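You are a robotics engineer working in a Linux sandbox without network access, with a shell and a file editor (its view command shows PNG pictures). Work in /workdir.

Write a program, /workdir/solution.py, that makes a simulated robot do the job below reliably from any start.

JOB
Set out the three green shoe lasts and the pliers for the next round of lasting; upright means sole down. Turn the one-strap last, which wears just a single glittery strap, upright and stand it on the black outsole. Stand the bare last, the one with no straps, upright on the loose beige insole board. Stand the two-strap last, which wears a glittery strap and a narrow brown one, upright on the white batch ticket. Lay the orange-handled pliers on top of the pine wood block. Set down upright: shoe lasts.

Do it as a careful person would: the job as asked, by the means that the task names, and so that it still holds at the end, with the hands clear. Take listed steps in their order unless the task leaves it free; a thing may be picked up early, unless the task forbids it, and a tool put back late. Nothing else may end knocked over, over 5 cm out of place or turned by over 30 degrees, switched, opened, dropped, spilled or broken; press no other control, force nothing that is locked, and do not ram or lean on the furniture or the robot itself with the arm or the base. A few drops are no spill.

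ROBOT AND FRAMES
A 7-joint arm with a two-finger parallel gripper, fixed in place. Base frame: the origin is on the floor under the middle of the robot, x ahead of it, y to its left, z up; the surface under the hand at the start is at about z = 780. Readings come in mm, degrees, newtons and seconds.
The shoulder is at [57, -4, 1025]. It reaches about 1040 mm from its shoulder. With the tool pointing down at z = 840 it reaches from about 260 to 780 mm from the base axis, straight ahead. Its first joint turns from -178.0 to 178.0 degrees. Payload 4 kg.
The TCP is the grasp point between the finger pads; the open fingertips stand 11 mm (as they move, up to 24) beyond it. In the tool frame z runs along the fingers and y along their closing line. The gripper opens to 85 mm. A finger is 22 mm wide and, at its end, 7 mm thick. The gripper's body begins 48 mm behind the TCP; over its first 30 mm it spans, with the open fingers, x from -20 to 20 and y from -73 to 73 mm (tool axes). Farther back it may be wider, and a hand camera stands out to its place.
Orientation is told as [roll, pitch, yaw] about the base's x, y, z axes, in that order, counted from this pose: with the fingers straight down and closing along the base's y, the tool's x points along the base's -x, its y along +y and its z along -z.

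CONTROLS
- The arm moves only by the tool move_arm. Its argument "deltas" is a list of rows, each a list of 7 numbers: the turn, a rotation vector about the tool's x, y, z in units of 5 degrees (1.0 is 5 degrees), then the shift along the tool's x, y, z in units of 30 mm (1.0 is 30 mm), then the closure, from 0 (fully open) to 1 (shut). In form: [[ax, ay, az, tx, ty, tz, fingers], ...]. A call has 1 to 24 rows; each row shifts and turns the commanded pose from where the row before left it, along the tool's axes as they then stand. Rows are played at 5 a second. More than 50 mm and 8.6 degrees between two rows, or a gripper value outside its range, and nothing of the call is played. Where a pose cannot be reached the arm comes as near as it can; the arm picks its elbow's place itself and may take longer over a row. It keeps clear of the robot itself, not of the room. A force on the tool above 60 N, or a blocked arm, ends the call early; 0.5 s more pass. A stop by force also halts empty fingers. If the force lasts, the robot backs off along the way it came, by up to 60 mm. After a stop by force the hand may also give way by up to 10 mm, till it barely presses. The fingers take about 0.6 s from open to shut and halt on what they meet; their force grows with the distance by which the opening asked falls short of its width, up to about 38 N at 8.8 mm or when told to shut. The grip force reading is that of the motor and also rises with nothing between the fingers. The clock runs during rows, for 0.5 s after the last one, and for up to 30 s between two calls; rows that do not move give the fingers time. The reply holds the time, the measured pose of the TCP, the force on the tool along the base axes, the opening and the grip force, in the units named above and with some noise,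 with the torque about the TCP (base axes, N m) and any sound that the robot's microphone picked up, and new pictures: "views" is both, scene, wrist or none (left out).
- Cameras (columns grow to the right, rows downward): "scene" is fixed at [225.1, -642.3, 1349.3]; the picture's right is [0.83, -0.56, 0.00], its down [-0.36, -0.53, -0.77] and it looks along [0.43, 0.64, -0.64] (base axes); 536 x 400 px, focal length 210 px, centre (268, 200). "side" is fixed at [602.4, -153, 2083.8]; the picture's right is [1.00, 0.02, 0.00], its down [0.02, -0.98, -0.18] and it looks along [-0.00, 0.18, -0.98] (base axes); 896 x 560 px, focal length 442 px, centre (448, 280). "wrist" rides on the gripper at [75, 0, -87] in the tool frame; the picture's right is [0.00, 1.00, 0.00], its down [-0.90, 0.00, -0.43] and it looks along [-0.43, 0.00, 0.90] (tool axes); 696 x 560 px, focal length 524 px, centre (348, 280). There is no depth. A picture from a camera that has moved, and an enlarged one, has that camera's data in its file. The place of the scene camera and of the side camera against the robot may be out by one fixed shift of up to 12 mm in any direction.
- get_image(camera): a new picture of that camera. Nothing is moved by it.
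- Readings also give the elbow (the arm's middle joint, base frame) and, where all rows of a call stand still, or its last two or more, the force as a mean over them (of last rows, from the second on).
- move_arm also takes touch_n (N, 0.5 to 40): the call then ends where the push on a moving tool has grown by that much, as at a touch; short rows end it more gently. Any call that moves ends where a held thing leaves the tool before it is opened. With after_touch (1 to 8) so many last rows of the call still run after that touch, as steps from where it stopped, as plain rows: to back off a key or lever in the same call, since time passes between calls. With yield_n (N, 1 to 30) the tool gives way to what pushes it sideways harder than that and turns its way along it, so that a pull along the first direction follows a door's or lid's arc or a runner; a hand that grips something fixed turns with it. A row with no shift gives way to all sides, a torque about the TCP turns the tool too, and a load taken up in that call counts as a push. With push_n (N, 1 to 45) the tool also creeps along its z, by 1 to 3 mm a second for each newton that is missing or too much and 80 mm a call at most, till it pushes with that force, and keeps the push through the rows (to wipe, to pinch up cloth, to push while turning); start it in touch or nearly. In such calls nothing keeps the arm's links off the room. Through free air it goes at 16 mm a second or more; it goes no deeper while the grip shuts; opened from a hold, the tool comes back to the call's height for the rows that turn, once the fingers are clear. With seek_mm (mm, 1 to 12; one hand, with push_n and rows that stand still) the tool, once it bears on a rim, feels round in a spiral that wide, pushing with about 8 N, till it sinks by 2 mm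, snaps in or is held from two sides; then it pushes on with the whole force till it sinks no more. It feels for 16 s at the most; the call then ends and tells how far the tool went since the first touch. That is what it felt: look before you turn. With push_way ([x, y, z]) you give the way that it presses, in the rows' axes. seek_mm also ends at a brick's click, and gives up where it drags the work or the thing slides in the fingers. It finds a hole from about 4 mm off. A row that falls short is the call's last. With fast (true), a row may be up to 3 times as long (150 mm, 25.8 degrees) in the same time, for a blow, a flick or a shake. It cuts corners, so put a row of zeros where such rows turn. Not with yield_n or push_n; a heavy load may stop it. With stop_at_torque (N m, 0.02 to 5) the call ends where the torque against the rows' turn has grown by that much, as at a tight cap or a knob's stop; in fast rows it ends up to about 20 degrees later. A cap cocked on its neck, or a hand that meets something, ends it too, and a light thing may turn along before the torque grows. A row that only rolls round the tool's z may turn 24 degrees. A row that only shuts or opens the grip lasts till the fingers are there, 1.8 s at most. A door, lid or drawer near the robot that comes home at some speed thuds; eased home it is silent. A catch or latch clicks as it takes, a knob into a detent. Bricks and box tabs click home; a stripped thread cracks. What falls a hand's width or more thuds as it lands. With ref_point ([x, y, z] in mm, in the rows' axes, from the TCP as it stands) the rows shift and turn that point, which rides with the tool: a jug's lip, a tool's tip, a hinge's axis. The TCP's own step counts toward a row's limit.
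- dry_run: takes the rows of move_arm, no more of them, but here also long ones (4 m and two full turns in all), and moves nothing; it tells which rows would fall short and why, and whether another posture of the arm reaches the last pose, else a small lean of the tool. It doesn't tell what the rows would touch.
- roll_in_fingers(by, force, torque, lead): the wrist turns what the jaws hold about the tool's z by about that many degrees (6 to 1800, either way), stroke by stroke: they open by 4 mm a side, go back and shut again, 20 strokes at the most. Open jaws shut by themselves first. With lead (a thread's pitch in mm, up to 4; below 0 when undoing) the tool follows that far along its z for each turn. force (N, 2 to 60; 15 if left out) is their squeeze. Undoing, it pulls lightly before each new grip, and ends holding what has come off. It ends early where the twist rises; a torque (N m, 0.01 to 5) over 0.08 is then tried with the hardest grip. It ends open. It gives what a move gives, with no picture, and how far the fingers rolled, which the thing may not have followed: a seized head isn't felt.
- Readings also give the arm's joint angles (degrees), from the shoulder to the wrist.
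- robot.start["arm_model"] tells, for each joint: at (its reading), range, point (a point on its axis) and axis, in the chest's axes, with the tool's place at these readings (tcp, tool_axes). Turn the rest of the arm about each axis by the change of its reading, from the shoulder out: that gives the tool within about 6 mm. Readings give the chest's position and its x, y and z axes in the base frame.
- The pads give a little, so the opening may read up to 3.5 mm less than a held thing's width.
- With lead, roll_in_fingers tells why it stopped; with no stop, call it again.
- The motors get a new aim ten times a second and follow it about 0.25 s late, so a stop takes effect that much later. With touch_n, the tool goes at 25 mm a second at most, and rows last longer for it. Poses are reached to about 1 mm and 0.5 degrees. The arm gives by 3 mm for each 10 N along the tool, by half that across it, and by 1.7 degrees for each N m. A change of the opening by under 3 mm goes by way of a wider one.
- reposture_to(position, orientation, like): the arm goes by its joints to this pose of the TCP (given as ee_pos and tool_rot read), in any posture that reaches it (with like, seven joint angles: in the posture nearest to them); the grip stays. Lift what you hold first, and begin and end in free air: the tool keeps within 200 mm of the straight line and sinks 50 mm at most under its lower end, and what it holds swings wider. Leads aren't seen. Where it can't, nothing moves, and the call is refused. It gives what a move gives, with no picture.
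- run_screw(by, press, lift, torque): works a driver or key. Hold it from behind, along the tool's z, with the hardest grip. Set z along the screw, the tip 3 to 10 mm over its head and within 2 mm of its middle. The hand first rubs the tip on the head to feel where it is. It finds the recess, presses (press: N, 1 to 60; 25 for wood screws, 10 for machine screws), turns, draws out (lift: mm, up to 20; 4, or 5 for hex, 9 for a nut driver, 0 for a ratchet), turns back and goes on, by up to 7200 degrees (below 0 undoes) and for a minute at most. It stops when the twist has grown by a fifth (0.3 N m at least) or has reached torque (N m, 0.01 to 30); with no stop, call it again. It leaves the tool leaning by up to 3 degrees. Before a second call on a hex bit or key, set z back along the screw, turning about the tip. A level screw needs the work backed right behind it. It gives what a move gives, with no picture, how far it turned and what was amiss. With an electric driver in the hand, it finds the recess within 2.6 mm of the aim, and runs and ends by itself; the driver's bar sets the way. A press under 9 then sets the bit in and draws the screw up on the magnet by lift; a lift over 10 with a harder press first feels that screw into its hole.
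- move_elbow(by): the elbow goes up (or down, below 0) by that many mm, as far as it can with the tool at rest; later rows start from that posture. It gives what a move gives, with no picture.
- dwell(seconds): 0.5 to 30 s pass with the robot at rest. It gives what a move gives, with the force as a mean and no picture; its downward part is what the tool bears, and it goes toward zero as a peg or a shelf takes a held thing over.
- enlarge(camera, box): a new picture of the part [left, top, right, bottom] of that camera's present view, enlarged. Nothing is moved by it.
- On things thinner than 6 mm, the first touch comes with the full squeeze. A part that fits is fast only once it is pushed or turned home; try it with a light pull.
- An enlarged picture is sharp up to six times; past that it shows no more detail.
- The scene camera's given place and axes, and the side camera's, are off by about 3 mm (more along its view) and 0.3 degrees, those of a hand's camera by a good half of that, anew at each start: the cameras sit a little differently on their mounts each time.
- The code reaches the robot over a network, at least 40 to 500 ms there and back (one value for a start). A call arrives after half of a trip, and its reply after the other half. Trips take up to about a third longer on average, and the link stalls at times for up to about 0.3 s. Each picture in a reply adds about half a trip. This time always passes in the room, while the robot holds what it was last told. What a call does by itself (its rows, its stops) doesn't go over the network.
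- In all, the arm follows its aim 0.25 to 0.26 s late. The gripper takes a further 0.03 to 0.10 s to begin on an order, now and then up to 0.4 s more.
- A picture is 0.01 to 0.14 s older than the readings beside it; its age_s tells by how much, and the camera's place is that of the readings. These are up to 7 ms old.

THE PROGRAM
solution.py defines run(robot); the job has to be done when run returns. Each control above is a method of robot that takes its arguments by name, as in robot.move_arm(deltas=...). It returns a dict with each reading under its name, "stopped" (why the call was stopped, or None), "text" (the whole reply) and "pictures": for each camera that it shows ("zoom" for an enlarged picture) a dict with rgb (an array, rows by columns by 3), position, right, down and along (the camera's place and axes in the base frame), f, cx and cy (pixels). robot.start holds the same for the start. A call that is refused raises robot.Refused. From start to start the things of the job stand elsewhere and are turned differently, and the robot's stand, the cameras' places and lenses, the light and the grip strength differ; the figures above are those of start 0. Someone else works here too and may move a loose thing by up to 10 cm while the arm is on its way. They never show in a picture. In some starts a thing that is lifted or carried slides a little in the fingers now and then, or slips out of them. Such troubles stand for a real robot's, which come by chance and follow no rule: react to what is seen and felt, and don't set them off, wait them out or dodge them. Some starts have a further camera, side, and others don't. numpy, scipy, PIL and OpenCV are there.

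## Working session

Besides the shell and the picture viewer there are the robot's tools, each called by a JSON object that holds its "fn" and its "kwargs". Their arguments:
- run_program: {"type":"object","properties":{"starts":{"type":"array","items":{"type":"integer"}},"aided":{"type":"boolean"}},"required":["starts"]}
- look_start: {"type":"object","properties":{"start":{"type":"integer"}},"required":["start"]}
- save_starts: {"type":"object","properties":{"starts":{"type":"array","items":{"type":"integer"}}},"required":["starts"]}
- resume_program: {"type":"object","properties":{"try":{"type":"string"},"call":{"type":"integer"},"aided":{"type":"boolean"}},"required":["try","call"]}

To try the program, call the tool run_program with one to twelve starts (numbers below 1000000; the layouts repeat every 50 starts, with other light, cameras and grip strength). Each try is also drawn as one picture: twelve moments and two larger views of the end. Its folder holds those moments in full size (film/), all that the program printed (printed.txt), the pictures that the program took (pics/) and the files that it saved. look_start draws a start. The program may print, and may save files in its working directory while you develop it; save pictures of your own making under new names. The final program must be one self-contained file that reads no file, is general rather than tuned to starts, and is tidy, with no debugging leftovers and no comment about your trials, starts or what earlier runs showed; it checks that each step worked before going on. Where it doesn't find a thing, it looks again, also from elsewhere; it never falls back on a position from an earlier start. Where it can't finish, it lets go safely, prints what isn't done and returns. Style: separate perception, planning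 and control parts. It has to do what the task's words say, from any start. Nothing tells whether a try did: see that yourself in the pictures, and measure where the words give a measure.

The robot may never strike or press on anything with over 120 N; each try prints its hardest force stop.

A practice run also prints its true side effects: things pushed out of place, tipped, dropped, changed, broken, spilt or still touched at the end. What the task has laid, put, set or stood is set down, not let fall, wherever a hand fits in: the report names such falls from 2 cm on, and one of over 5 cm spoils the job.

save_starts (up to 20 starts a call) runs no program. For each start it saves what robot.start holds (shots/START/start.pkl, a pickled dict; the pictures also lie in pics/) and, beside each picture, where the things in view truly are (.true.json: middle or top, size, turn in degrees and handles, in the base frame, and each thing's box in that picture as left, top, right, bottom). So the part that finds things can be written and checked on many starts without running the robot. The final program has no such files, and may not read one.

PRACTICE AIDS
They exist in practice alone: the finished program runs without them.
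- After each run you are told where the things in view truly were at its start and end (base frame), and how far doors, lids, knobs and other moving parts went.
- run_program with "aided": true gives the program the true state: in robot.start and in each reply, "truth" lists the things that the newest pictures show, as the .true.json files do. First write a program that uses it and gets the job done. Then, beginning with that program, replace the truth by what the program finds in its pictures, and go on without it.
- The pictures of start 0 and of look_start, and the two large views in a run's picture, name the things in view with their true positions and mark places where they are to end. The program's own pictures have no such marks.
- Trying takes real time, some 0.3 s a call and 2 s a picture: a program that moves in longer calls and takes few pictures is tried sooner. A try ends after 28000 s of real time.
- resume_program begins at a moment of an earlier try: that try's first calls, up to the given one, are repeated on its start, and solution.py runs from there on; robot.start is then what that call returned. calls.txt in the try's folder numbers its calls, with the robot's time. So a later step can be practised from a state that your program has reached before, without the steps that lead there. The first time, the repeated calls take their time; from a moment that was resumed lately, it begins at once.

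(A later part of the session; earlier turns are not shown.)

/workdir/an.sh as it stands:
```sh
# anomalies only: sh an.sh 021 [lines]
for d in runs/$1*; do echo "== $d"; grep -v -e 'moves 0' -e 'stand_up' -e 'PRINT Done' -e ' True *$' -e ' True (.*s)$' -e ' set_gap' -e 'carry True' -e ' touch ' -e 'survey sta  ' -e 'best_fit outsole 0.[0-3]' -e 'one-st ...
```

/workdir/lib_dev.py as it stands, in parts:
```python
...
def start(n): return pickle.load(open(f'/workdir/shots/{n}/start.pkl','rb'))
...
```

{"fn": "run_program", "kwargs": {"starts": [3,4,11,7,15,18], "aided": true}}

```text
start 3: the program ran to its end; ended at 301 s after 123 calls; force stops 0; side effects: none; picture: runs/026_start3/film.png
truly, at the start (base frame, mm): one-strap shoe last middle [731.0, 389.0, 812.0], turned -116.0 degrees; right outsole middle [420.0, 101.0, 782.0], turned 146.0 degrees; left-foot bare last middle [245.0, 791.0, 830.0], turned 113.0 degrees; left insole board middle [159.0, 423.0, 804.0], turned 25.0 degrees; two-strap shoe last middle [542.0, 438.0, 832.0], turned 42.0 degrees; batch ticket middle [465.0, 235.0, 781.0], turned -48.0 degrees; lasting pliers middle [615.0, -128.0, 787.0], turned 135.0 degrees; pine test block middle [678.0, 36.0, 797.0], turned -69.0 degrees; pliers handle middle [607.0, -140.0, 786.0], turned to 1.5 degrees (shut 0.0, open 32.0)
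truly, at the end (base frame, mm): one-strap shoe last middle [421.0, 101.0, 836.0], turned 146.0 degrees; right outsole middle [420.0, 101.0, 782.0], turned 146.0 degrees; left-foot bare last middle [162.0, 424.0, 834.0], turned 25.0 degrees; left insole board middle [162.0, 425.0, 804.0], turned 25.0 degrees; two-strap shoe last middle [474.0, 230.0, 833.0], turned -48.0 degrees; batch ticket middle [466.0, 234.0, 781.0], turned -48.0 degrees; lasting pliers middle [678.0, 47.0, 822.0], turned 112.0 degrees; pine test block middle [678.0, 36.0, 797.0], turned -69.0 degrees; pliers handle middle [667.0, 39.0, 821.0], turned to -0.0 degrees (shut 0.0, open 32.0)
truly, parts that move: pliers handle turns from 0 (shut) to 32 (open) degrees: 1.5 at the start, -0 to 1.5 on the way, -0 at the end; stapler trigger turns from 0 (shut) to 24 (open) degrees: -0 at the start, -0 to -0 on the way, -0 at the end; magazine cover slides from 0 (shut) to 105 (open) mm: 0 at the start, 0 to 0 on the way, 0 at the end; safety foot slides from 0 (shut) to 5 (open) mm: -0 at the start, -0 to -0 on the way, -0 at the end; staple carton flap turns from 0 (shut) to 88 (open) degrees: 86 at the start, 86 to 86 on the way, 86 at the end
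Done: the three lasts and the pliers are set out.

start 4: the program ran to its end; ended at 355 s after 133 calls; force stops 0; side effects: none; picture: runs/026_start4/film.png
truly, at the start (base frame, mm): one-strap shoe last middle [842.0, 7.0, 812.0], turned -161.0 degrees; right outsole middle [396.0, 18.0, 782.0], turned -90.0 degrees; left-foot bare last middle [723.0, 403.0, 830.0], turned 73.0 degrees; left insole board middle [484.0, 645.0, 804.0], turned 9.0 degrees; two-strap shoe last middle [743.0, 176.0, 832.0], turned -3.0 degrees; batch ticket middle [527.0, 112.0, 781.0], turned 174.0 degrees; lasting pliers middle [542.0, -146.0, 787.0], turned 112.0 degrees; pine test block middle [865.0, -266.0, 797.0], turned 61.0 degrees; pliers handle middle [530.0, -155.0, 786.0], turned to 1.5 degrees (shut 0.0, open 32.0); air stapler middle [507.0, -506.0, 801.0], turned 99.0 degrees; stapler trigger middle [536.0, -507.0, 800.0], turned to -0.0 degrees (shut 0.0, open 24.0); air coupler middle [392.0, -529.0, 800.0], turned 99.0 degrees; safety foot middle [612.0, -528.0, 796.0], slid to -0.0 (shut 0.0, open 5.0); magazine cover middle [495.0, -577.0, 799.0], slid to 0.0 (shut 0.0, open 105.0); staple carton middle [505.0, -619.0, 791.0], turned -147.0 degrees
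truly, at the end (base frame, mm): one-strap shoe last middle [399.0, 18.0, 836.0], turned -90.0 degrees; right outsole middle [396.0, 18.0, 782.0], turned -90.0 degrees; left-foot bare last middle [486.0, 646.0, 834.0], turned 9.0 degrees; left insole board middle [486.0, 646.0, 804.0], turned 9.0 degrees; two-strap shoe last middle [538.0, 105.0, 834.0], turned -36.0 degrees; batch ticket middle [530.0, 110.0, 781.0], turned 174.0 degrees; lasting pliers middle [851.0, -268.0, 822.0], turned -163.0 degrees; pine test block middle [865.0, -266.0, 797.0], turned 61.0 degrees; pliers handle middle [858.0, -279.0, 821.0], turned to -0.0 degrees (shut 0.0, open 32.0); air stapler middle [507.0, -506.0, 801.0], turned 99.0 degrees; safety foot middle [612.0, -528.0, 796.0], slid to -0.0 (shut 0.0, open 5.0); stapler trigger middle [536.0, -507.0, 800.0], turned to -0.0 degrees (shut 0.0, open 24.0); medium heel band middle [1030.0, -187.0, 804.0]
truly, parts that move: pliers handle turns from 0 (shut) to 32 (open) degrees: 1.5 at the start, -0 to 1.5 on the way, -0 at the end; stapler trigger turns from 0 (shut) to 24 (open) degrees: -0 at the start, -0 to -0 on the way, -0 at the end; safety foot slides from 0 (shut) to 5 (open) mm: -0 at the start, -0 to -0 on the way, -0 at the end; magazine cover slides from 0 (shut) to 105 (open) mm: 0 at the start, 0 to 0 on the way, 0 at the end; power switch turns from 0 (shut) to 90 (open) degrees: 90 at the start, 90 to 90 on the way, 90 at the end
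Done: the three lasts and the pliers are set out.

start 11: the program ran to its end; ended at 345 s after 129 calls; force stops 0; side effects: none; picture: runs/026_start11/film.png
truly, at the start (base frame, mm): one-strap shoe last middle [731.0, 389.0, 812.0], turned -116.0 degrees; right outsole middle [370.0, 199.0, 782.0], turned 124.0 degrees; left-foot bare last middle [396.0, 586.0, 830.0], turned -141.0 degrees; left insole board middle [127.0, 515.0, 804.0], turned 159.0 degrees; two-strap shoe last middle [452.0, 475.0, 832.0], turned 43.0 degrees; batch ticket middle [551.0, 116.0, 781.0], turned 61.0 degrees; lasting pliers middle [621.0, -106.0, 787.0], turned 129.0 degrees; pine test block middle [888.0, 169.0, 797.0], turned -30.0 degrees; pliers handle middle [612.0, -118.0, 786.0], turned to 1.5 degrees (shut 0.0, open 32.0)
truly, at the end (base frame, mm): one-strap shoe last middle [370.0, 198.0, 836.0], turned 124.0 degrees; right outsole middle [370.0, 199.0, 782.0], turned 124.0 degrees; left-foot bare last middle [127.0, 513.0, 834.0], turned 159.0 degrees; left insole board middle [127.0, 515.0, 804.0], turned 159.0 degrees; two-strap shoe last middle [548.0, 112.0, 833.0], turned -119.0 degrees; batch ticket middle [552.0, 116.0, 781.0], turned 61.0 degrees; lasting pliers middle [872.0, 175.0, 822.0], turned 165.0 degrees; pine test block middle [888.0, 169.0, 797.0], turned -30.0 degrees; pliers handle middle [872.0, 162.0, 821.0], turned to -0.0 degrees (shut 0.0, open 32.0); air stapler middle [858.0, -211.0, 801.0], turned 144.0 degrees
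truly, parts that move: pliers handle turns from 0 (shut) to 32 (open) degrees: 1.5 at the start, -0 to 1.5 on the way, -0 at the end; safety foot slides from 0 (shut) to 5 (open) mm: -0 at the start, -0 to -0 on the way, -0 at the end; stapler trigger turns from 0 (shut) to 24 (open) degrees: -0 at the start, -0 to -0 on the way, -0 at the end; magazine cover slides from 0 (shut) to 105 (open) mm: 0 at the start, 0 to 0 on the way, 0 at the end; staple carton flap turns from 0 (shut) to 88 (open) degrees: 86 at the start, 86 to 86 on the way, 86 at the end
Done: the three lasts and the pliers are set out.

start 7: the program ran to its end; ended at 381 s after 155 calls; force stops 0; side effects: none; picture: runs/026_start7/film.png
truly, at the start (base frame, mm): one-strap shoe last middle [731.0, 389.0, 812.0], turned -116.0 degrees; right outsole middle [400.0, 143.0, 782.0], turned 173.0 degrees; left-foot bare last middle [531.0, 761.0, 830.0], turned 30.0 degrees; left insole board middle [85.0, 581.0, 804.0], turned -147.0 degrees; two-strap shoe last middle [615.0, 560.0, 832.0], turned 63.0 degrees; batch ticket middle [584.0, 173.0, 781.0], turned -45.0 degrees; lasting pliers middle [651.0, -57.0, 787.0], turned -63.0 degrees; pine test block middle [829.0, 169.0, 797.0], turned -121.0 degrees
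truly, at the end (base frame, mm): one-strap shoe last middle [399.0, 144.0, 836.0], turned 174.0 degrees; right outsole middle [400.0, 143.0, 782.0], turned 173.0 degrees; left-foot bare last middle [86.0, 585.0, 834.0], turned -147.0 degrees; left insole board middle [85.0, 581.0, 804.0], turned -147.0 degrees; two-strap shoe last middle [592.0, 168.0, 833.0], turned -45.0 degrees; batch ticket middle [584.0, 173.0, 781.0], turned -45.0 degrees; lasting pliers middle [826.0, 164.0, 822.0], turned -120.0 degrees; pine test block middle [829.0, 169.0, 797.0], turned -121.0 degrees; pliers handle middle [839.0, 161.0, 821.0], turned to -0.0 degrees (shut 0.0, open 32.0); air stapler middle [858.0, -211.0, 801.0], turned 144.0 degrees
truly, parts that move: pliers handle turns from 0 (shut) to 32 (open) degrees: 1.5 at the start, -0 to 1.5 on the way, -0 at the end; stapler trigger turns from 0 (shut) to 24 (open) degrees: -0 at the start, -0 to -0 on the way, -0 at the end; safety foot slides from 0 (shut) to 5 (open) mm: -0 at the start, -0 to -0 on the way, -0 at the end; magazine cover slides from 0 (shut) to 105 (open) mm: 0 at the start, 0 to 0 on the way, 0 at the end; stand pin turns from 0 (shut) to 360 (open) degrees: 0 at the start, 0 to 0 on the way, 0 at the end
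Done: the three lasts and the pliers are set out.

start 15: the program ran to its end; ended at 298 s after 127 calls; force stops 0; side effects: none; picture: runs/026_start15/film.png
truly, at the start (base frame, mm): one-strap shoe last middle [842.0, 7.0, 812.0], turned -161.0 degrees; right outsole middle [417.0, 31.0, 782.0], turned 65.0 degrees; left-foot bare last middle [532.0, 377.0, 830.0], turned -109.0 degrees; left insole board middle [493.0, 663.0, 804.0], turned 69.0 degrees; two-strap shoe last middle [756.0, 231.0, 832.0], turned -40.0 degrees; batch ticket middle [563.0, 52.0, 781.0], turned -91.0 degrees; lasting pliers middle [388.0, -222.0, 787.0], turned -92.0 degrees; pine test block middle [853.0, -214.0, 797.0], turned -153.0 degrees; pliers handle middle [402.0, -219.0, 786.0], turned to 1.5 degrees (shut 0.0, open 32.0); air stapler middle [507.0, -506.0, 801.0], turned 99.0 degrees; air coupler middle [392.0, -529.0, 800.0], turned 99.0 degrees; stapler trigger middle [536.0, -507.0, 800.0], turned to -0.0 degrees (shut 0.0, open 24.0)
truly, at the end (base frame, mm): one-strap shoe last middle [414.0, 25.0, 836.0], turned 66.0 degrees; right outsole middle [418.0, 31.0, 782.0], turned 65.0 degrees; left-foot bare last middle [494.0, 660.0, 834.0], turned 68.0 degrees; left insole board middle [493.0, 663.0, 804.0], turned 69.0 degrees; two-strap shoe last middle [565.0, 40.0, 833.0], turned -91.0 degrees; batch ticket middle [563.0, 51.0, 781.0], turned -91.0 degrees; lasting pliers middle [844.0, -218.0, 822.0], turned -168.0 degrees; pine test block middle [853.0, -214.0, 797.0], turned -153.0 degrees; pliers handle middle [850.0, -230.0, 821.0], turned to -0.0 degrees (shut 0.0, open 32.0); medium heel band middle [1030.0, -187.0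, 804.0]; air stapler middle [507.0, -506.0, 801.0], turned 99.0 degrees; safety foot middle [612.0, -528.0, 796.0], slid to -0.0 (shut 0.0, open 5.0)
truly, parts that move: pliers handle turns from 0 (shut) to 32 (open) degrees: 1.5 at the start, -0 to 1.5 on the way, -0 at the end; stapler trigger turns from 0 (shut) to 24 (open) degrees: -0 at the start, -0 to -0 on the way, -0 at the end; power switch turns from 0 (shut) to 90 (open) degrees: 90 at the start, 90 to 90 on the way, 90 at the end; magazine cover slides from 0 (shut) to 105 (open) mm: 0 at the start, 0 to 0 on the way, 0 at the end; safety foot slides from 0 (shut) to 5 (open) mm: -0 at the start, -0 to -0 on the way, -0 at the end; stand pin turns from 0 (shut) to 360 (open) degrees: 0 at the start, 0 to 0 on the way, 0 at the end; stand wing screw turns from 0 (shut) to 180 (open) degrees: 0 at the start, 0 to 0 on the way, 0 at the end
Done: the three lasts and the pliers are set out.

start 18: the program ran to its end; ended at 358 s after 149 calls; force stops 0; side effects: none; picture: runs/026_start18/film.png
truly, at the start (base frame, mm): one-strap shoe last middle [671.0, -519.0, 812.0], turned 154.0 degrees; right outsole middle [502.0, -206.0, 782.0], turned -56.0 degrees; left-foot bare last middle [914.0, -208.0, 830.0], turned -63.0 degrees; left insole board middle [899.0, 218.0, 804.0], turned -13.0 degrees; two-strap shoe last middle [754.0, -334.0, 832.0], turned -61.0 degrees; batch ticket middle [422.0, -364.0, 781.0], turned 143.0 degrees; lasting pliers middle [215.0, -442.0, 787.0], turned 172.0 degrees; pine test block middle [480.0, -752.0, 797.0], turned -168.0 degrees
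truly, at the end (base frame, mm): one-strap shoe last middle [501.0, -204.0, 836.0], turned -56.0 degrees; right outsole middle [502.0, -206.0, 782.0], turned -56.0 degrees; left-foot bare last middle [899.0, 219.0, 834.0], turned -14.0 degrees; left insole board middle [901.0, 218.0, 804.0], turned -13.0 degrees; two-strap shoe last middle [435.0, -369.0, 833.0], turned -37.0 degrees; batch ticket middle [430.0, -369.0, 781.0], turned 143.0 degrees; lasting pliers middle [467.0, -742.0, 822.0], turned 148.0 degrees; pine test block middle [480.0, -752.0, 797.0], turned -168.0 degrees; pliers handle middle [463.0, -755.0, 821.0], turned to -0.0 degrees (shut 0.0, open 32.0); air stapler middle [71.0, -646.0, 801.0], turned 54.0 degrees; safety foot middle [131.0, -736.0, 796.0], slid to -0.0 (shut 0.0, open 5.0); stapler trigger middle [91.0, -667.0, 800.0], turned to -0.0 degrees (shut 0.0, open 24.0); medium heel band middle [667.0, -790.0, 804.0]
truly, parts that move: pliers handle turns from 0 (shut) to 32 (open) degrees: 1.5 at the start, -0 to 1.5 on the way, -0 at the end; stapler trigger turns from 0 (shut) to 24 (open) degrees: -0 at the start, -0 to -0 on the way, -0 at the end; magazine cover slides from 0 (shut) to 105 (open) mm: 0 at the start, 0 to 0 on the way, 0 at the end; safety foot slides from 0 (shut) to 5 (open) mm: -0 at the start, -0 to -0 on the way, -0 at the end; staple carton flap turns from 0 (shut) to 88 (open) degrees: 86 at the start, 86 to 86 on the way, 86 at the end
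Done: the three lasts and the pliers are set out.
```

```bash
cd /workdir && sh an.sh 026 14
```

```text
== runs/026_start11
 96 253 best_fit pine block 0.74 seen 1.00 [886 167 780] y151 t0 d0 
117 303 best_fit pliers 0.33 seen 1.00 [870 171 815] y170 t0 d7 (8s)
129 345 END one [-1  1  4] y0 t0; bar [-1  2  4] y0 t0; two [-5  2  0] y-180 t0; pli [-17  -3  35] y-165 t0;
== runs/026_start15
127 297 END one [-7  1  4] y1 t0; bar [-2 -2  4] y-1 t0; two [11  2  0] y0 t0; pli [10 -1 35] y-15 t0;
== runs/026_start18
  2   5   OUT OF REACH [327, 352, 1192] [175, -31, 91, 66, 22, 97, 108]
  2   5   drift 400 20.8
  5   8   OUT OF REACH [327, 354, 1193] [175, -30, 93, 66, 20, 96, 110]
  5   8   drift 399 20.8
  7  16   reposture
  7  16   drift 399 20.8
 71 185   drift 12 0.7
 72 186   stop: the held thing left the tool [888, -132, 957] [0, -0, -0] 0.1
 72 186 carry False gap 0 
 80 201 best_fit bare last 0.94 seen 1.00 [889 -161 780] y-66 t0 d29 
 90 224   drift 8 0.6
 91 226   drift 8 0.4
101 246 set_out bare last moves 2 (6s)
115 283   TRUE batch ticket [422, -364, 781] 143.0 -> [430, -369, 781] 143.0 1
== runs/026_start3
 64 175   TRUE left insole board [159, 423, 804] 25.0 -> [162, 425, 804] 25.0 0
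123 301 END one [-1 -1  4] y0 t0; bar [ 0 -1  4] y0 t0; two [8 3 0] y0 t0; pli [-10   4  35] y-179 t0;
== runs/026_start4
 24  89 survey sta ; pli err [-7.9  4.   0. ] 2 (40s)
 93 257   TRUE batch ticket [527, 112, 781] 174.0 -> [530, 110, 781] 174.0 0
100 274 best_fit batch ticket 0.28 seen 0.05 [537 107 780] y172 t0 d11 
102 278 best_fit pliers 0.77 seen 1.00 [539 -146 780] y111 t0 d8 
133 355 END one [0 3 4] y0 t0; bar [0 0 4] y0 t0; two [-8  4  2] y150 t0; pli [-9 11 35] y136 t0;
== runs/026_start7
 15  27 survey two err [ 5.3 -3.   0. ] 0; sta ; pin err [-2.9  4.8  0. ] 180 (34s)
 60 169   stop: the arm was blocked [474, 718, 849] [0, 0, -5] 57.5
 60 169 carry False gap 58 
 61 170   drift 16 0.8
102 265 set_out bare last moves 3 (10s)
127 320 best_fit pine block 0.54 seen 1.00 [830 168 780] y60 t0 d4 
155 380 END one [ 1 -1  4] y1 t0; bar [-3 -3  4] y0 t0; two [9 2 0] y0 t0; pli [ 6  0 35] y1 t0;
```

{"fn": "run_program", "kwargs": {"starts": [12,17,20,21,22,23], "aided": true}}

```text
start 12: the program ran to its end; ended at 291 s after 124 calls; force stops 0; side effects: none; picture: runs/027_start12/film.png
truly, at the start (base frame, mm): one-strap shoe last middle [696.0, 424.0, 812.0], turned -116.0 degrees; right outsole middle [322.0, 260.0, 782.0], turned 47.0 degrees; left-foot bare last middle [334.0, 679.0, 830.0], turned -12.0 degrees; left insole board middle [137.0, 480.0, 804.0], turned -178.0 degrees; two-strap shoe last middle [568.0, 568.0, 832.0], turned 37.0 degrees; batch ticket middle [460.0, 120.0, 781.0], turned 142.0 degrees; lasting pliers middle [589.0, -71.0, 787.0], turned 116.0 degrees; pine test block middle [758.0, 132.0, 797.0], turned 150.0 degrees; pliers handle middle [578.0, -80.0, 786.0], turned to 1.5 degrees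 (shut 0.0, open 32.0)
truly, at the end (base frame, mm): one-strap shoe last middle [324.0, 260.0, 836.0], turned 47.0 degrees; right outsole middle [322.0, 260.0, 782.0], turned 47.0 degrees; left-foot bare last middle [138.0, 481.0, 834.0], turned -178.0 degrees; left insole board middle [137.0, 480.0, 804.0], turned -178.0 degrees; two-strap shoe last middle [452.0, 126.0, 833.0], turned 142.0 degrees; batch ticket middle [450.0, 126.0, 781.0], turned 142.0 degrees; lasting pliers middle [767.0, 126.0, 822.0], turned -28.0 degrees; pine test block middle [758.0, 132.0, 797.0], turned 150.0 degrees; pliers handle middle [770.0, 139.0, 821.0], turned to 0.0 degrees (shut 0.0, open 32.0); air stapler middle [823.0, -176.0, 801.0], turned 144.0 degrees; stapler trigger middle [844.0, -156.0, 800.0], turned to -0.0 degrees (shut 0.0, open 24.0); safety foot middle [912.0, -117.0, 796.0], slid to -0.0 (shut 0.0, open 5.0)
truly, parts that move: pliers handle turns from 0 (shut) to 32 (open) degrees: 1.5 at the start, -0 to 1.5 on the way, 0 at the end; stapler trigger turns from 0 (shut) to 24 (open) degrees: -0 at the start, -0 to -0 on the way, -0 at the end; safety foot slides from 0 (shut) to 5 (open) mm: -0 at the start, -0 to -0 on the way, -0 at the end; magazine cover slides from 0 (shut) to 105 (open) mm: 0 at the start, 0 to 0 on the way, 0 at the end; stand pin turns from 0 (shut) to 360 (open) degrees: 0 at the start, 0 to 0 on the way, 0 at the end
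Done: the three lasts and the pliers are set out.

start 17: the program ran to its end; ended at 387 s after 156 calls; force stops 0; side effects: none; picture: runs/027_start17/film.png
truly, at the start (base frame, mm): one-strap shoe last middle [696.0, 424.0, 812.0], turned -116.0 degrees; right outsole middle [373.0, 117.0, 782.0], turned -45.0 degrees; left-foot bare last middle [141.0, 736.0, 830.0], turned 126.0 degrees; left insole board middle [173.0, 389.0, 804.0], turned 48.0 degrees; two-strap shoe last middle [588.0, 572.0, 832.0], turned 36.0 degrees; batch ticket middle [437.0, 235.0, 781.0], turned 41.0 degrees; lasting pliers middle [581.0, -52.0, 787.0], turned -91.0 degrees; pine test block middle [904.0, 171.0, 797.0], turned -58.0 degrees; pliers handle middle [596.0, -48.0, 786.0], turned to 1.5 degrees (shut 0.0, open 32.0)
truly, at the end (base frame, mm): one-strap shoe last middle [370.0, 118.0, 836.0], turned -46.0 degrees; right outsole middle [373.0, 117.0, 782.0], turned -45.0 degrees; left-foot bare last middle [177.0, 391.0, 834.0], turned 48.0 degrees; left insole board middle [176.0, 393.0, 804.0], turned 48.0 degrees; two-strap shoe last middle [438.0, 237.0, 833.0], turned -3.0 degrees; batch ticket middle [438.0, 235.0, 781.0], turned 42.0 degrees; lasting pliers middle [891.0, 171.0, 822.0], turned 168.0 degrees; pine test block middle [904.0, 171.0, 797.0], turned -58.0 degrees; pliers handle middle [892.0, 158.0, 821.0], turned to 0.1 degrees (shut 0.0, open 32.0); air stapler middle [823.0, -176.0, 801.0], turned 144.0 degrees; safety foot middle [912.0, -117.0, 796.0], slid to -0.0 (shut 0.0, open 5.0)
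truly, parts that move: pliers handle turns from 0 (shut) to 32 (open) degrees: 1.5 at the start, -0 to 1.5 on the way, 0.1 at the end; safety foot slides from 0 (shut) to 5 (open) mm: -0 at the start, -0 to -0 on the way, -0 at the end; magazine cover slides from 0 (shut) to 105 (open) mm: 0 at the start, 0 to 0 on the way, 0 at the end; staple carton flap turns from 0 (shut) to 88 (open) degrees: 86 at the start, 86 to 86 on the way, 86 at the end; stapler trigger turns from 0 (shut) to 24 (open) degrees: -0 at the start, -0 to -0 on the way, -0 at the end; stand pin turns from 0 (shut) to 360 (open) degrees: 0 at the start, 0 to 0 on the way, 0 at the end; stand wing screw turns from 0 (shut) to 180 (open) degrees: 0 at the start, 0 to 0 on the way, 0 at the end
Done: the three lasts and the pliers are set out.

start 20: the program ran to its end; ended at 376 s after 145 calls; force stops 0; side effects: none; picture: runs/027_start20/film.png
truly, at the start (base frame, mm): one-strap shoe last middle [660.0, 530.0, 812.0], turned -116.0 degrees; right outsole middle [290.0, 270.0, 782.0], turned -51.0 degrees; left-foot bare last middle [376.0, 780.0, 830.0], turned 17.0 degrees; left insole board middle [52.0, 677.0, 804.0], turned -100.0 degrees; two-strap shoe last middle [471.0, 580.0, 832.0], turned 42.0 degrees; batch ticket middle [351.0, 407.0, 781.0], turned -89.0 degrees; lasting pliers middle [544.0, 72.0, 787.0], turned -107.0 degrees; pine test block middle [841.0, 219.0, 797.0], turned -27.0 degrees
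truly, at the end (base frame, mm): one-strap shoe last middle [287.0, 273.0, 836.0], turned -50.0 degrees; right outsole middle [290.0, 270.0, 782.0], turned -51.0 degrees; left-foot bare last middle [53.0, 675.0, 835.0], turned -100.0 degrees; left insole board middle [52.0, 677.0, 804.0], turned -100.0 degrees; two-strap shoe last middle [351.0, 411.0, 833.0], turned 91.0 degrees; batch ticket middle [351.0, 409.0, 781.0], turned -89.0 degrees; lasting pliers middle [830.0, 220.0, 822.0], turned 168.0 degrees; pine test block middle [841.0, 219.0, 797.0], turned -27.0 degrees; pliers handle middle [831.0, 207.0, 821.0], turned to 0.0 degrees (shut 0.0, open 32.0); air stapler middle [787.0, -70.0, 801.0], turned 144.0 degrees; safety foot middle [877.0, -11.0, 796.0], slid to -0.0 (shut 0.0, open 5.0); magazine cover middle [829.0, -128.0, 799.0], slid to 0.0 (shut 0.0, open 105.0); air coupler middle [722.0, -167.0, 800.0], turned 144.0 degrees
truly, parts that move: pliers handle turns from 0 (shut) to 32 (open) degrees: 1.5 at the start, -0 to 1.5 on the way, 0 at the end; safety foot slides from 0 (shut) to 5 (open) mm: -0 at the start, -0 to -0 on the way, -0 at the end; magazine cover slides from 0 (shut) to 105 (open) mm: 0 at the start, 0 to 0 on the way, 0 at the end; stand pin turns from 0 (shut) to 360 (open) degrees: 0 at the start, 0 to 0 on the way, 0 at the end; stand wing screw turns from 0 (shut) to 180 (open) degrees: 0 at the start, 0 to 0 on the way, 0 at the end
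Done: the three lasts and the pliers are set out.

start 21: the program ran to its end; ended at 806 s after 333 calls; force stops 0; side effects: none; picture: runs/027_start21/film.png
truly, at the start (base frame, mm): one-strap shoe last middle [731.0, 389.0, 812.0], turned -116.0 degrees; right outsole middle [398.0, 136.0, 782.0], turned 168.0 degrees; left-foot bare last middle [500.0, 688.0, 830.0], turned 57.0 degrees; left insole board middle [180.0, 446.0, 804.0], turned -88.0 degrees; two-strap shoe last middle [488.0, 475.0, 832.0], turned 43.0 degrees; batch ticket middle [584.0, 173.0, 781.0], turned -45.0 degrees; lasting pliers middle [608.0, 13.0, 787.0], turned 46.0 degrees; pine test block middle [865.0, 159.0, 797.0], turned 101.0 degrees
truly, at the end (base frame, mm): one-strap shoe last middle [395.0, 135.0, 836.0], turned 169.0 degrees; right outsole middle [398.0, 136.0, 782.0], turned 168.0 degrees; left-foot bare last middle [178.0, 449.0, 834.0], turned -89.0 degrees; left insole board middle [180.0, 446.0, 804.0], turned -88.0 degrees; two-strap shoe last middle [599.0, 175.0, 833.0], turned -37.0 degrees; batch ticket middle [584.0, 172.0, 781.0], turned -45.0 degrees; lasting pliers middle [783.0, 124.0, 822.0], turned -145.0 degrees; pine test block middle [866.0, 159.0, 797.0], turned 101.0 degrees
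truly, parts that move: pliers handle turns from 0 (shut) to 32 (open) degrees: 1.5 at the start, -0 to 6.6 on the way, -0 at the end; stapler trigger turns from 0 (shut) to 24 (open) degrees: -0 at the start, -0 to -0 on the way, -0 at the end; safety foot slides from 0 (shut) to 5 (open) mm: -0 at the start, -0 to -0 on the way, -0 at the end; power switch turns from 0 (shut) to 90 (open) degrees: 90 at the start, 90 to 90 on the way, 90 at the end; direction switch turns from 0 (shut) to 90 (open) degrees: 0 at the start, 0 to 0 on the way, 0 at the end; red stop button slides from 0 (shut) to 4 (open) mm: -0 at the start, -0 to -0 on the way, -0 at the end; belt speed dial turns from -50 (shut) to 110 (open) degrees: 30 at the start, 30 to 30 on the way, 30 at the end; green start button slides from 0 (shut) to 4 (open) mm: -0 at the start, -0 to -0 on the way, -0 at the end
Not done: the pliers on the pine block, as the pliers cannot be found.

start 22: the program ran to its end; ended at 303 s after 126 calls; force stops 0; side effects: none; picture: runs/027_start22/film.png
truly, at the start (base frame, mm): one-strap shoe last middle [731.0, 459.0, 812.0], turned -116.0 degrees; right outsole middle [409.0, 152.0, 782.0], turned -45.0 degrees; left-foot bare last middle [56.0, 702.0, 830.0], turned 133.0 degrees; left insole board middle [270.0, 428.0, 804.0], turned 43.0 degrees; two-strap shoe last middle [390.0, 713.0, 832.0], turned 137.0 degrees; batch ticket middle [481.0, 238.0, 781.0], turned 129.0 degrees; lasting pliers middle [632.0, 76.0, 787.0], turned -33.0 degrees; pine test block middle [820.0, 262.0, 797.0], turned 42.0 degrees
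truly, at the end (base frame, mm): one-strap shoe last middle [404.0, 154.0, 836.0], turned -45.0 degrees; right outsole middle [409.0, 152.0, 782.0], turned -45.0 degrees; left-foot bare last middle [272.0, 425.0, 834.0], turned 42.0 degrees; left insole board middle [270.0, 429.0, 804.0], turned 43.0 degrees; two-strap shoe last middle [486.0, 225.0, 833.0], turned -52.0 degrees; batch ticket middle [482.0, 237.0, 781.0], turned 129.0 degrees; lasting pliers middle [809.0, 255.0, 822.0], turned -138.0 degrees; pine test block middle [820.0, 262.0, 797.0], turned 42.0 degrees; pliers handle middle [820.0, 247.0, 821.0], turned to -0.0 degrees (shut 0.0, open 32.0)
truly, parts that move: pliers handle turns from 0 (shut) to 32 (open) degrees: 1.5 at the start, -0 to 1.5 on the way, -0 at the end; power switch turns from 0 (shut) to 90 (open) degrees: 90 at the start, 90 to 90 on the way, 90 at the end; magazine cover slides from 0 (shut) to 105 (open) mm: 0 at the start, 0 to 0 on the way, 0 at the end
Done: the three lasts and the pliers are set out.

start 23: the program ran to its end; ended at 406 s after 165 calls; force stops 0; side effects: none; picture: runs/027_start23/film.png
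truly, at the start (base frame, mm): one-strap shoe last middle [842.0, 7.0, 812.0], turned -161.0 degrees; right outsole middle [411.0, 30.0, 782.0], turned 104.0 degrees; left-foot bare last middle [456.0, 319.0, 830.0], turned -136.0 degrees; left insole board middle [751.0, 526.0, 804.0], turned 23.0 degrees; two-strap shoe last middle [767.0, 212.0, 832.0], turned 10.0 degrees; batch ticket middle [567.0, -35.0, 781.0], turned -113.0 degrees; lasting pliers middle [443.0, -219.0, 787.0], turned -42.0 degrees; pine test block middle [766.0, -406.0, 797.0], turned 130.0 degrees; pliers handle middle [450.0, -206.0, 786.0], turned to 1.5 degrees (shut 0.0, open 32.0)
truly, at the end (base frame, mm): one-strap shoe last middle [415.0, 29.0, 836.0], turned 104.0 degrees; right outsole middle [411.0, 30.0, 782.0], turned 104.0 degrees; left-foot bare last middle [749.0, 524.0, 834.0], turned 23.0 degrees; left insole board middle [751.0, 526.0, 804.0], turned 23.0 degrees; two-strap shoe last middle [565.0, -41.0, 833.0], turned -114.0 degrees; batch ticket middle [567.0, -36.0, 781.0], turned -113.0 degrees; lasting pliers middle [762.0, -400.0, 822.0], turned 130.0 degrees; pine test block middle [766.0, -406.0, 797.0], turned 130.0 degrees; pliers handle middle [754.0, -411.0, 821.0], turned to 0.0 degrees (shut 0.0, open 32.0); air stapler middle [507.0, -506.0, 801.0], turned 99.0 degrees; safety foot middle [612.0, -528.0, 796.0], slid to -0.0 (shut 0.0, open 5.0); stapler trigger middle [536.0, -507.0, 800.0], turned to -0.0 degrees (shut 0.0, open 24.0); magazine cover middle [495.0, -577.0, 799.0], slid to 0.0 (shut 0.0, open 105.0); air coupler middle [392.0, -529.0, 800.0], turned 99.0 degrees; staple carton middle [505.0, -619.0, 791.0], turned -147.0 degrees
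truly, parts that move: pliers handle turns from 0 (shut) to 32 (open) degrees: 1.5 at the start, -0 to 1.5 on the way, 0 at the end; stapler trigger turns from 0 (shut) to 24 (open) degrees: -0 at the start, -0 to -0 on the way, -0 at the end; safety foot slides from 0 (shut) to 5 (open) mm: -0 at the start, -0 to -0 on the way, -0 at the end; magazine cover slides from 0 (shut) to 105 (open) mm: 0 at the start, 0 to 0 on the way, 0 at the end; staple carton flap turns from 0 (shut) to 88 (open) degrees: 86 at the start, 86 to 86 on the way, 86 at the end; stand pin turns from 0 (shut) to 360 (open) degrees: 0 at the start, 0 to 0 on the way, 0 at the end; stand wing screw turns from 0 (shut) to 180 (open) degrees: 0 at the start, 0 to 0 on the way, 0 at the end
Done: the three lasts and the pliers are set out.
```

```bash
cd /workdir && sh an.sh 027 22
```

```text
== runs/027_start12
 88 215   TRUE batch ticket [460, 120, 781] 142.0 -> [450, 126, 781] 142.0 0
 94 225 best_fit batch ticket 0.25 seen 1.00 [541 226 780] y-42 t0 d133 
124 291 END one [ 1 -1  4] y0 t0; bar [-1 -1  4] y0 t0; two [-2 -1  0] y0 t0; pli [-11   1  35] y-178 t0;
== runs/027_start17
 93 225   TRUE left insole board [174, 389, 805] 48.0 -> [175, 392, 804] 48.0 0
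122 290 best_fit pine block 0.17 seen 1.00 [901 170 780] y122 t0 d0 
124 292 best_fit pine block 0.80 seen 1.00 [902 168 780] y123 t0 d1 
126 295 best_fit pine block 0.23 seen 1.00 [900 169 780] y124 t0 d2 
145 337 best_fit pliers 0.37 seen 1.00 [888 165 815] y174 t0 d9 (7s)
156 387 END one [-3 -1  4] y-1 t0; bar [-1 -2  4] y0 t0; two [1 1 0] y-45 t0; pli [ -7 -11  35] y-134 t0;
== runs/027_start20
 97 259 set_out bare last moves 2 (5s)
145 375 END one [-4  0  4] y1 t0; bar [2 1 5] y0 t0; two [-2  0  0] y180 t0; pli [-10  -4  35] y-165 t0;
== runs/027_start21
 25  92   drift 9 0.4
114 285 best_fit batch ticket 0.02 seen 1.00 [575 183 780] y-41 t0 d11 
146 361   TRUE two-strap shoe last [594, 169, 833] -43.0 -> [599, 174, 833] -38.0 1
156 382 best_fit pliers 0.75 seen 1.00 [792 130 780] y-143 t0 d79 (7s)
156 382 best_fit pine block 0.62 seen 1.00 [866 160 780] y101 t0 d0 
156 382 locate pliers [792 130 780] y-143 t0 err [-2.2 -5.  -0. ] 0 (8s)
163 408   stop: the held thing left the tool [799, 133, 830] [0, 0, -1] 10.5
163 408 carry False gap 10 
170 420 best_fit pliers 0.47 seen 1.00 [781 144 780] y-149 t0 d18 (6s)
172 429 best_fit pliers 0.43 seen 0.44 [821 164 780] y-98 t0 d48 (7s)
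174 439 best_fit pliers 0.36 seen 1.00 [780 131 780] y-141 t0 d10 (7s)
176 450 best_fit pliers 0.32 seen 1.00 [787 145 780] y-152 t0 d18 (8s)
226 566 survey two err [-0.6 -9.   0. ] 7; sta  (21s)
227 573   drift 9 0.3
233 584 best_fit two 0.81 seen 1.00 [600 175 780] y-37 t0 d10 
249 621   drift 9 0.5
304 756   drift 7 0.2
333 805 PRINT Not done: the pliers on the pine block, as the pliers cannot be found.
333 805 END one [3 2 4] y1 t0; bar [-3 -2  4] y-1 t0; two [ 8 13  0] y8 t0; pli [-19  88   0] y114 t0;
== runs/027_start22
 48 137 best_fit outsole 0.44 seen 0.06 [442 81 780] y-65 t0 d79 
 54 152 approach bare last l12 s7 T False
 73 190 set_out bare last moves 2 
126 303 END one [-5 -2  4] y0 t0; bar [-1 -4  4] y-1 t0; two [-12   4   0] y179 t0; pli [-13   2  35] y-180 t0;
== runs/027_start23
104 260   drift 16 0.8
105 262   drift 18 1.0
165 405 END one [-2 -4  4] y0 t0; bar [-3 -1  4] y0 t0; two [5 0 0] y-1 t0; pli [ 7 -1 35] y0 t0;
```

View /workdir/runs/027_start21/film.png

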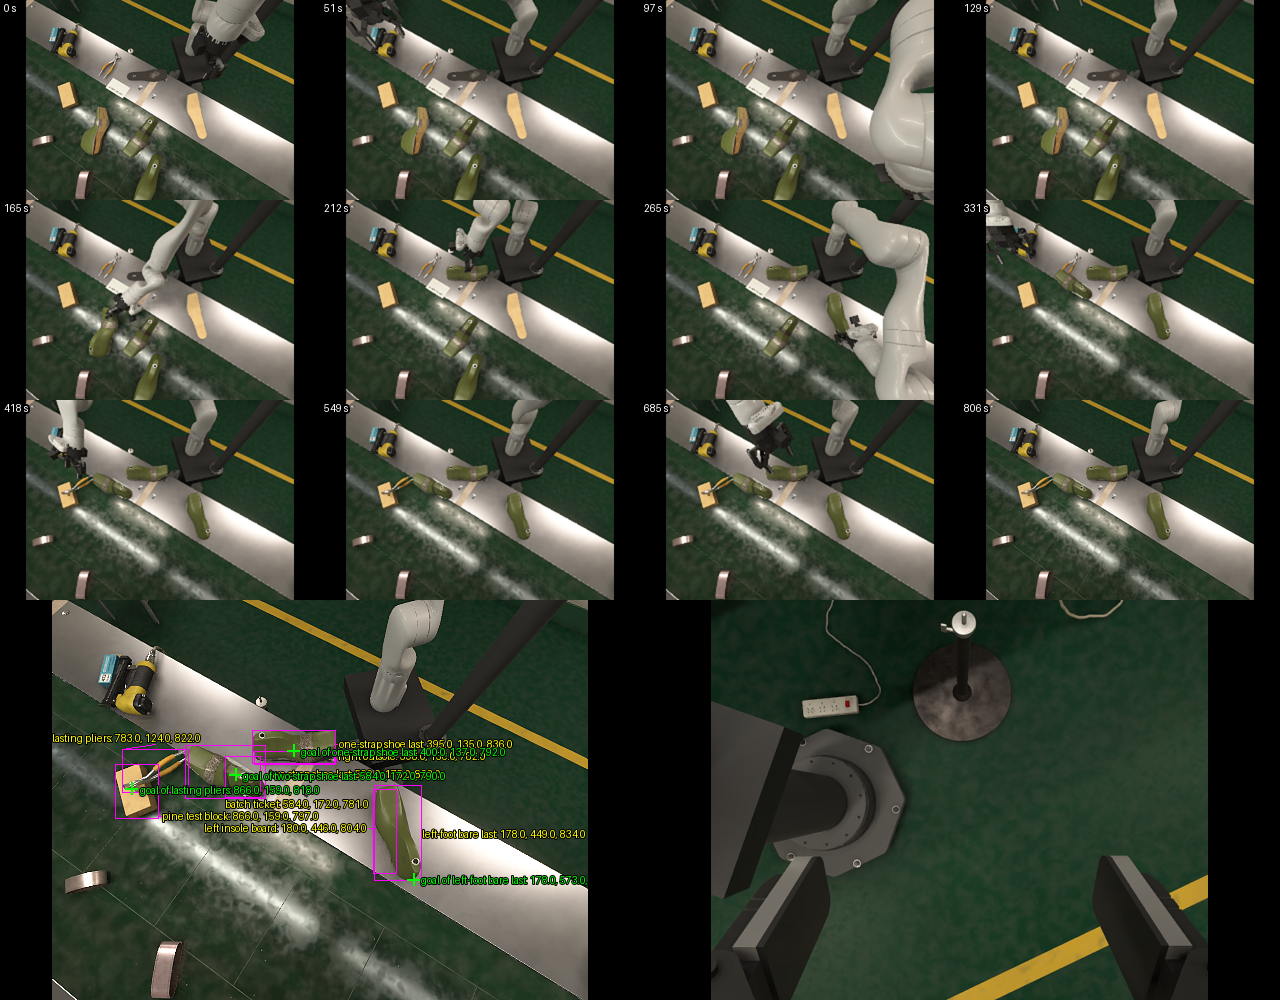

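```bash
cd /workdir && sed -n '/^1[0-6][0-9] /p' runs/027_start21/log.txt | cut -c1-200 | tail -22; ls runs/027_start21/film
```

```text
102 256   touch [180.9, 481.0, 846.8] [-0.8, -0.9, -4.2] 59.8 [([178.0, 449.0, 834.0], 1)]
110 275 set_out bare last moves 1 ====== 
114 285 best_fit batch ticket 0.02 seen 1.00 [575 183 780] y-41 t0 d11 
118 293 approach two-strap last l12 s0 T True
121 301 set_gap 65 F38 
125 308 carry True gap 65 
126 311   touch [572.8, 187.6, 833.5] [-0.3, 0.2, -4.6] 64.9 [([592.0, 167.0, 833.0], 1)]
131 323 set_out two-strap last moves 1 ====== (6s)
139 342 approach pliers l16 s-1 H True
143 353 set_gap 39 F38 
146 361   TRUE two-strap shoe last [594.0, 169.0, 833.0] -43.0 -> [599.0, 174.0, 833.0] -38.0 1
149 368 carry True gap 20 
150 370   touch [870.0, 161.4, 859.8] [-2.1, -0.7, -1.3] 10.1 [([832.0, 131.0, 841.0], 94)]
156 382 best_fit pliers 0.75 seen 1.00 [792 130 780] y-143 t0 d79 (7s)
156 382 best_fit pine block 0.62 seen 1.00 [866 160 780] y101 t0 d0 
156 382 locate pliers [792 130 780] y-143 t0 err [-2.2 -5.  -0. ] 0 (8s)
158 395 approach pliers l40 s-3 H True
162 406 set_gap 43 F30 
163 408   stop: stopped in row 6: the held thing left the tool; the commanded pose is now the measured one [799.8, 133.8, 830.3] [0.8, 0.1, -1.1] 10.5
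163 408 carry False gap 10 
164 409 carry True gap 10 
165 411   touch [798.8, 134.4, 829.8] [-1.3, -0.8, 0.3] 10.2 [([783.0, 124.0, 823.0], 89)]
00_0s.png
01_51s.png
02_97s.png
03_129s.png
04_165s.png
05_212s.png
06_265s.png
07_331s.png
08_418s.png
09_549s.png
10_685s.png
11_806s.png
```

View /workdir/start0/pics/000_side.png

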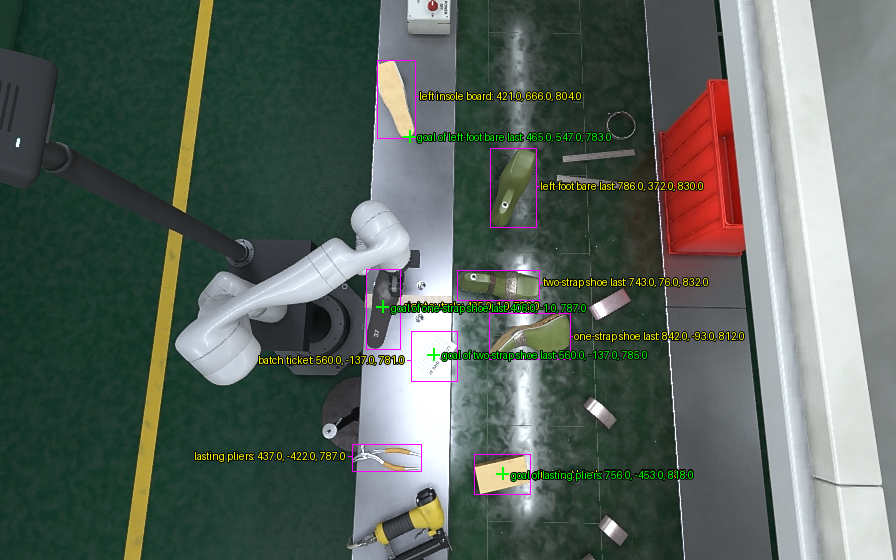

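```bash
cd /workdir && sed -n '/^ [5-9][0-9] /p' runs/026_start7/log.txt | cut -c1-200 | head -24; sed -n '/^ [6-9][0-9] /p' runs/026_start18/log.txt | cut -c1-200 | head -12; sed -n '/^ *[0-9]* *2[0-9][0-9] /p' runs/027_start23/log.txt | cut -c1-200 | head -22; cp solution.py tmp/stub.py; cat > solution.py <<'E'
def run(robot):
    print(robot.start['text'][-700:])
E
```

```text
 56 159 approach bare last l-35 s0 T True
 59 167 set_gap 58 F37 
 60 169   stop: stopped in row 6: the arm was blocked; the commanded pose is now the measured one [474.4, 718.4, 849.8] [0.0, 0.4, -5.8] 57.5
 60 169 carry False gap 58 
 61 170   drift 16 0.8
 61 170 carry True gap 58 
 62 173   touch [474.5, 722.9, 847.9] [-0.2, 0.1, -4.8] 57.5 [([509.0, 742.0, 831.0], 2)]
 71 196 approach bare last l-35 s0 H True
 74 204 set_gap 58 F36 
 76 209 carry True gap 58 
 77 212   touch [343.8, 638.0, 844.9] [-0.9, -0.7, -3.3] 58.3 [([379.0, 657.0, 830.0], 0)]
 87 234 approach bare last l-25 s0 T True
 90 242 set_gap 60 F37 
 96 253 carry True gap 60 
 97 256   touch [111.4, 600.7, 845.6] [0.1, 0.2, -4.9] 60.0 [([86.0, 585.0, 834.0], 0)]
 67 175 approach bare last l-52 s0 T True
 70 183 set_gap 52 F24 
 71 185   drift 12 0.7
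 72 186   stop: stopped in row 3: the held thing left the tool; the commanded pose is now the measured one [888.5, -132.8, 957.4] [0.5, -0.8, -0.3] 0.1
 72 186 carry False gap 0 
 80 201 best_fit bare last 0.94 seen 1.00 [889 -161 780] y-66 t0 d29 
 86 214 approach bare last l-52 s0 H True
 89 222 set_gap 53 F24 
 90 224   drift 8 0.6
 91 226   drift 8 0.4
 93 230 carry True gap 53 
 94 233   touch [847.4, 232.6, 857.5] [-1.4, -0.1, -2.8] 52.2 [([899.0, 219.0, 834.0], 0)]
 79 204 carry True gap 68 
 80 207   touch [421.5, 4.8, 832.3] [-1.2, 0.8, -4.3] 67.7 [([415.0, 29.0, 836.0], 0)]
 87 223 set_out one-strap last moves 2 ====== 
 95 240 approach bare last l-25 s0 H True
 98 248 set_gap 60 F22 
104 260   drift 16 0.8
104 260 carry True gap 60 
105 262   drift 18 1.0
110 272 set_out bare last moves 1 ====== 
118 289 approach two-strap last l-35 s0 T True
121 297 set_gap 56 F22 
```

{"fn": "resume_program", "kwargs": {"try": "026_start7", "call": 60}}

```text
start 7: the program ran to its end; ended at 168 s after 0 calls; force stops 0; side effects: bare last is still touched; picture: runs/028_start7/film.png
truly, at the start (base frame, mm): one-strap shoe last middle [731.0, 389.0, 812.0], turned -116.0 degrees; right outsole middle [400.0, 143.0, 782.0], turned 173.0 degrees; left-foot bare last middle [531.0, 761.0, 830.0], turned 30.0 degrees; left insole board middle [85.0, 581.0, 804.0], turned -147.0 degrees; two-strap shoe last middle [615.0, 560.0, 832.0], turned 63.0 degrees; batch ticket middle [584.0, 173.0, 781.0], turned -45.0 degrees; lasting pliers middle [651.0, -57.0, 787.0], turned -63.0 degrees; pine test block middle [829.0, 169.0, 797.0], turned -121.0 degrees
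truly, at the end (base frame, mm): one-strap shoe last middle [398.0, 144.0, 836.0], turned 174.0 degrees; right outsole middle [400.0, 143.0, 782.0], turned 173.0 degrees; left-foot bare last middle [508.0, 738.0, 833.0], turned 30.0 degrees; left insole board middle [85.0, 581.0, 804.0], turned -147.0 degrees; two-strap shoe last middle [615.0, 560.0, 832.0], turned 63.0 degrees; batch ticket middle [584.0, 173.0, 781.0], turned -45.0 degrees; lasting pliers middle [651.0, -57.0, 787.0], turned -63.0 degrees; pine test block middle [829.0, 169.0, 797.0], turned -121.0 degrees; instep strap middle [523.0, 891.0, 781.0]; instep strap middle [473.0, 969.0, 781.0]; wide heel band middle [815.0, 636.0, 798.0]; curled ankle strap middle [449.0, 1093.0, 786.0]
truly, parts that move: pliers handle turns from 0 (shut) to 32 (open) degrees: 1.5 at the start, 1.5 to 1.5 on the way, 1.5 at the end
time_s: 168.1
ee_pos: [474.7, 719.5, 850.6]
tool_rot: [2.4, 32.9, -148.2]
ft_force: [0.6, -0.5, -7.1]
wrist_torque: [0.01, -0.02, -0.06]
finger_gap: 57.7
finger_force: 37.4
joint angles: [74.0, 68.3, 24.5, 36.7, -1.6, 51.2, -37.9]
elbow: [176.5, 375.2, 1175.7]
joints allow a turn about the tool's z of: [150.0, -230.0]
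chest position: [-0.1, -0.0, 1024.7]
chest axes: [[1.0, 0.0, 0.0], [0.0, 1.0, -0.0001], [0.0, 0.0001, 1.0]]
stops so far: 1
stopped in row 6: the arm was blocked; the commanded pose is now the measured one
```

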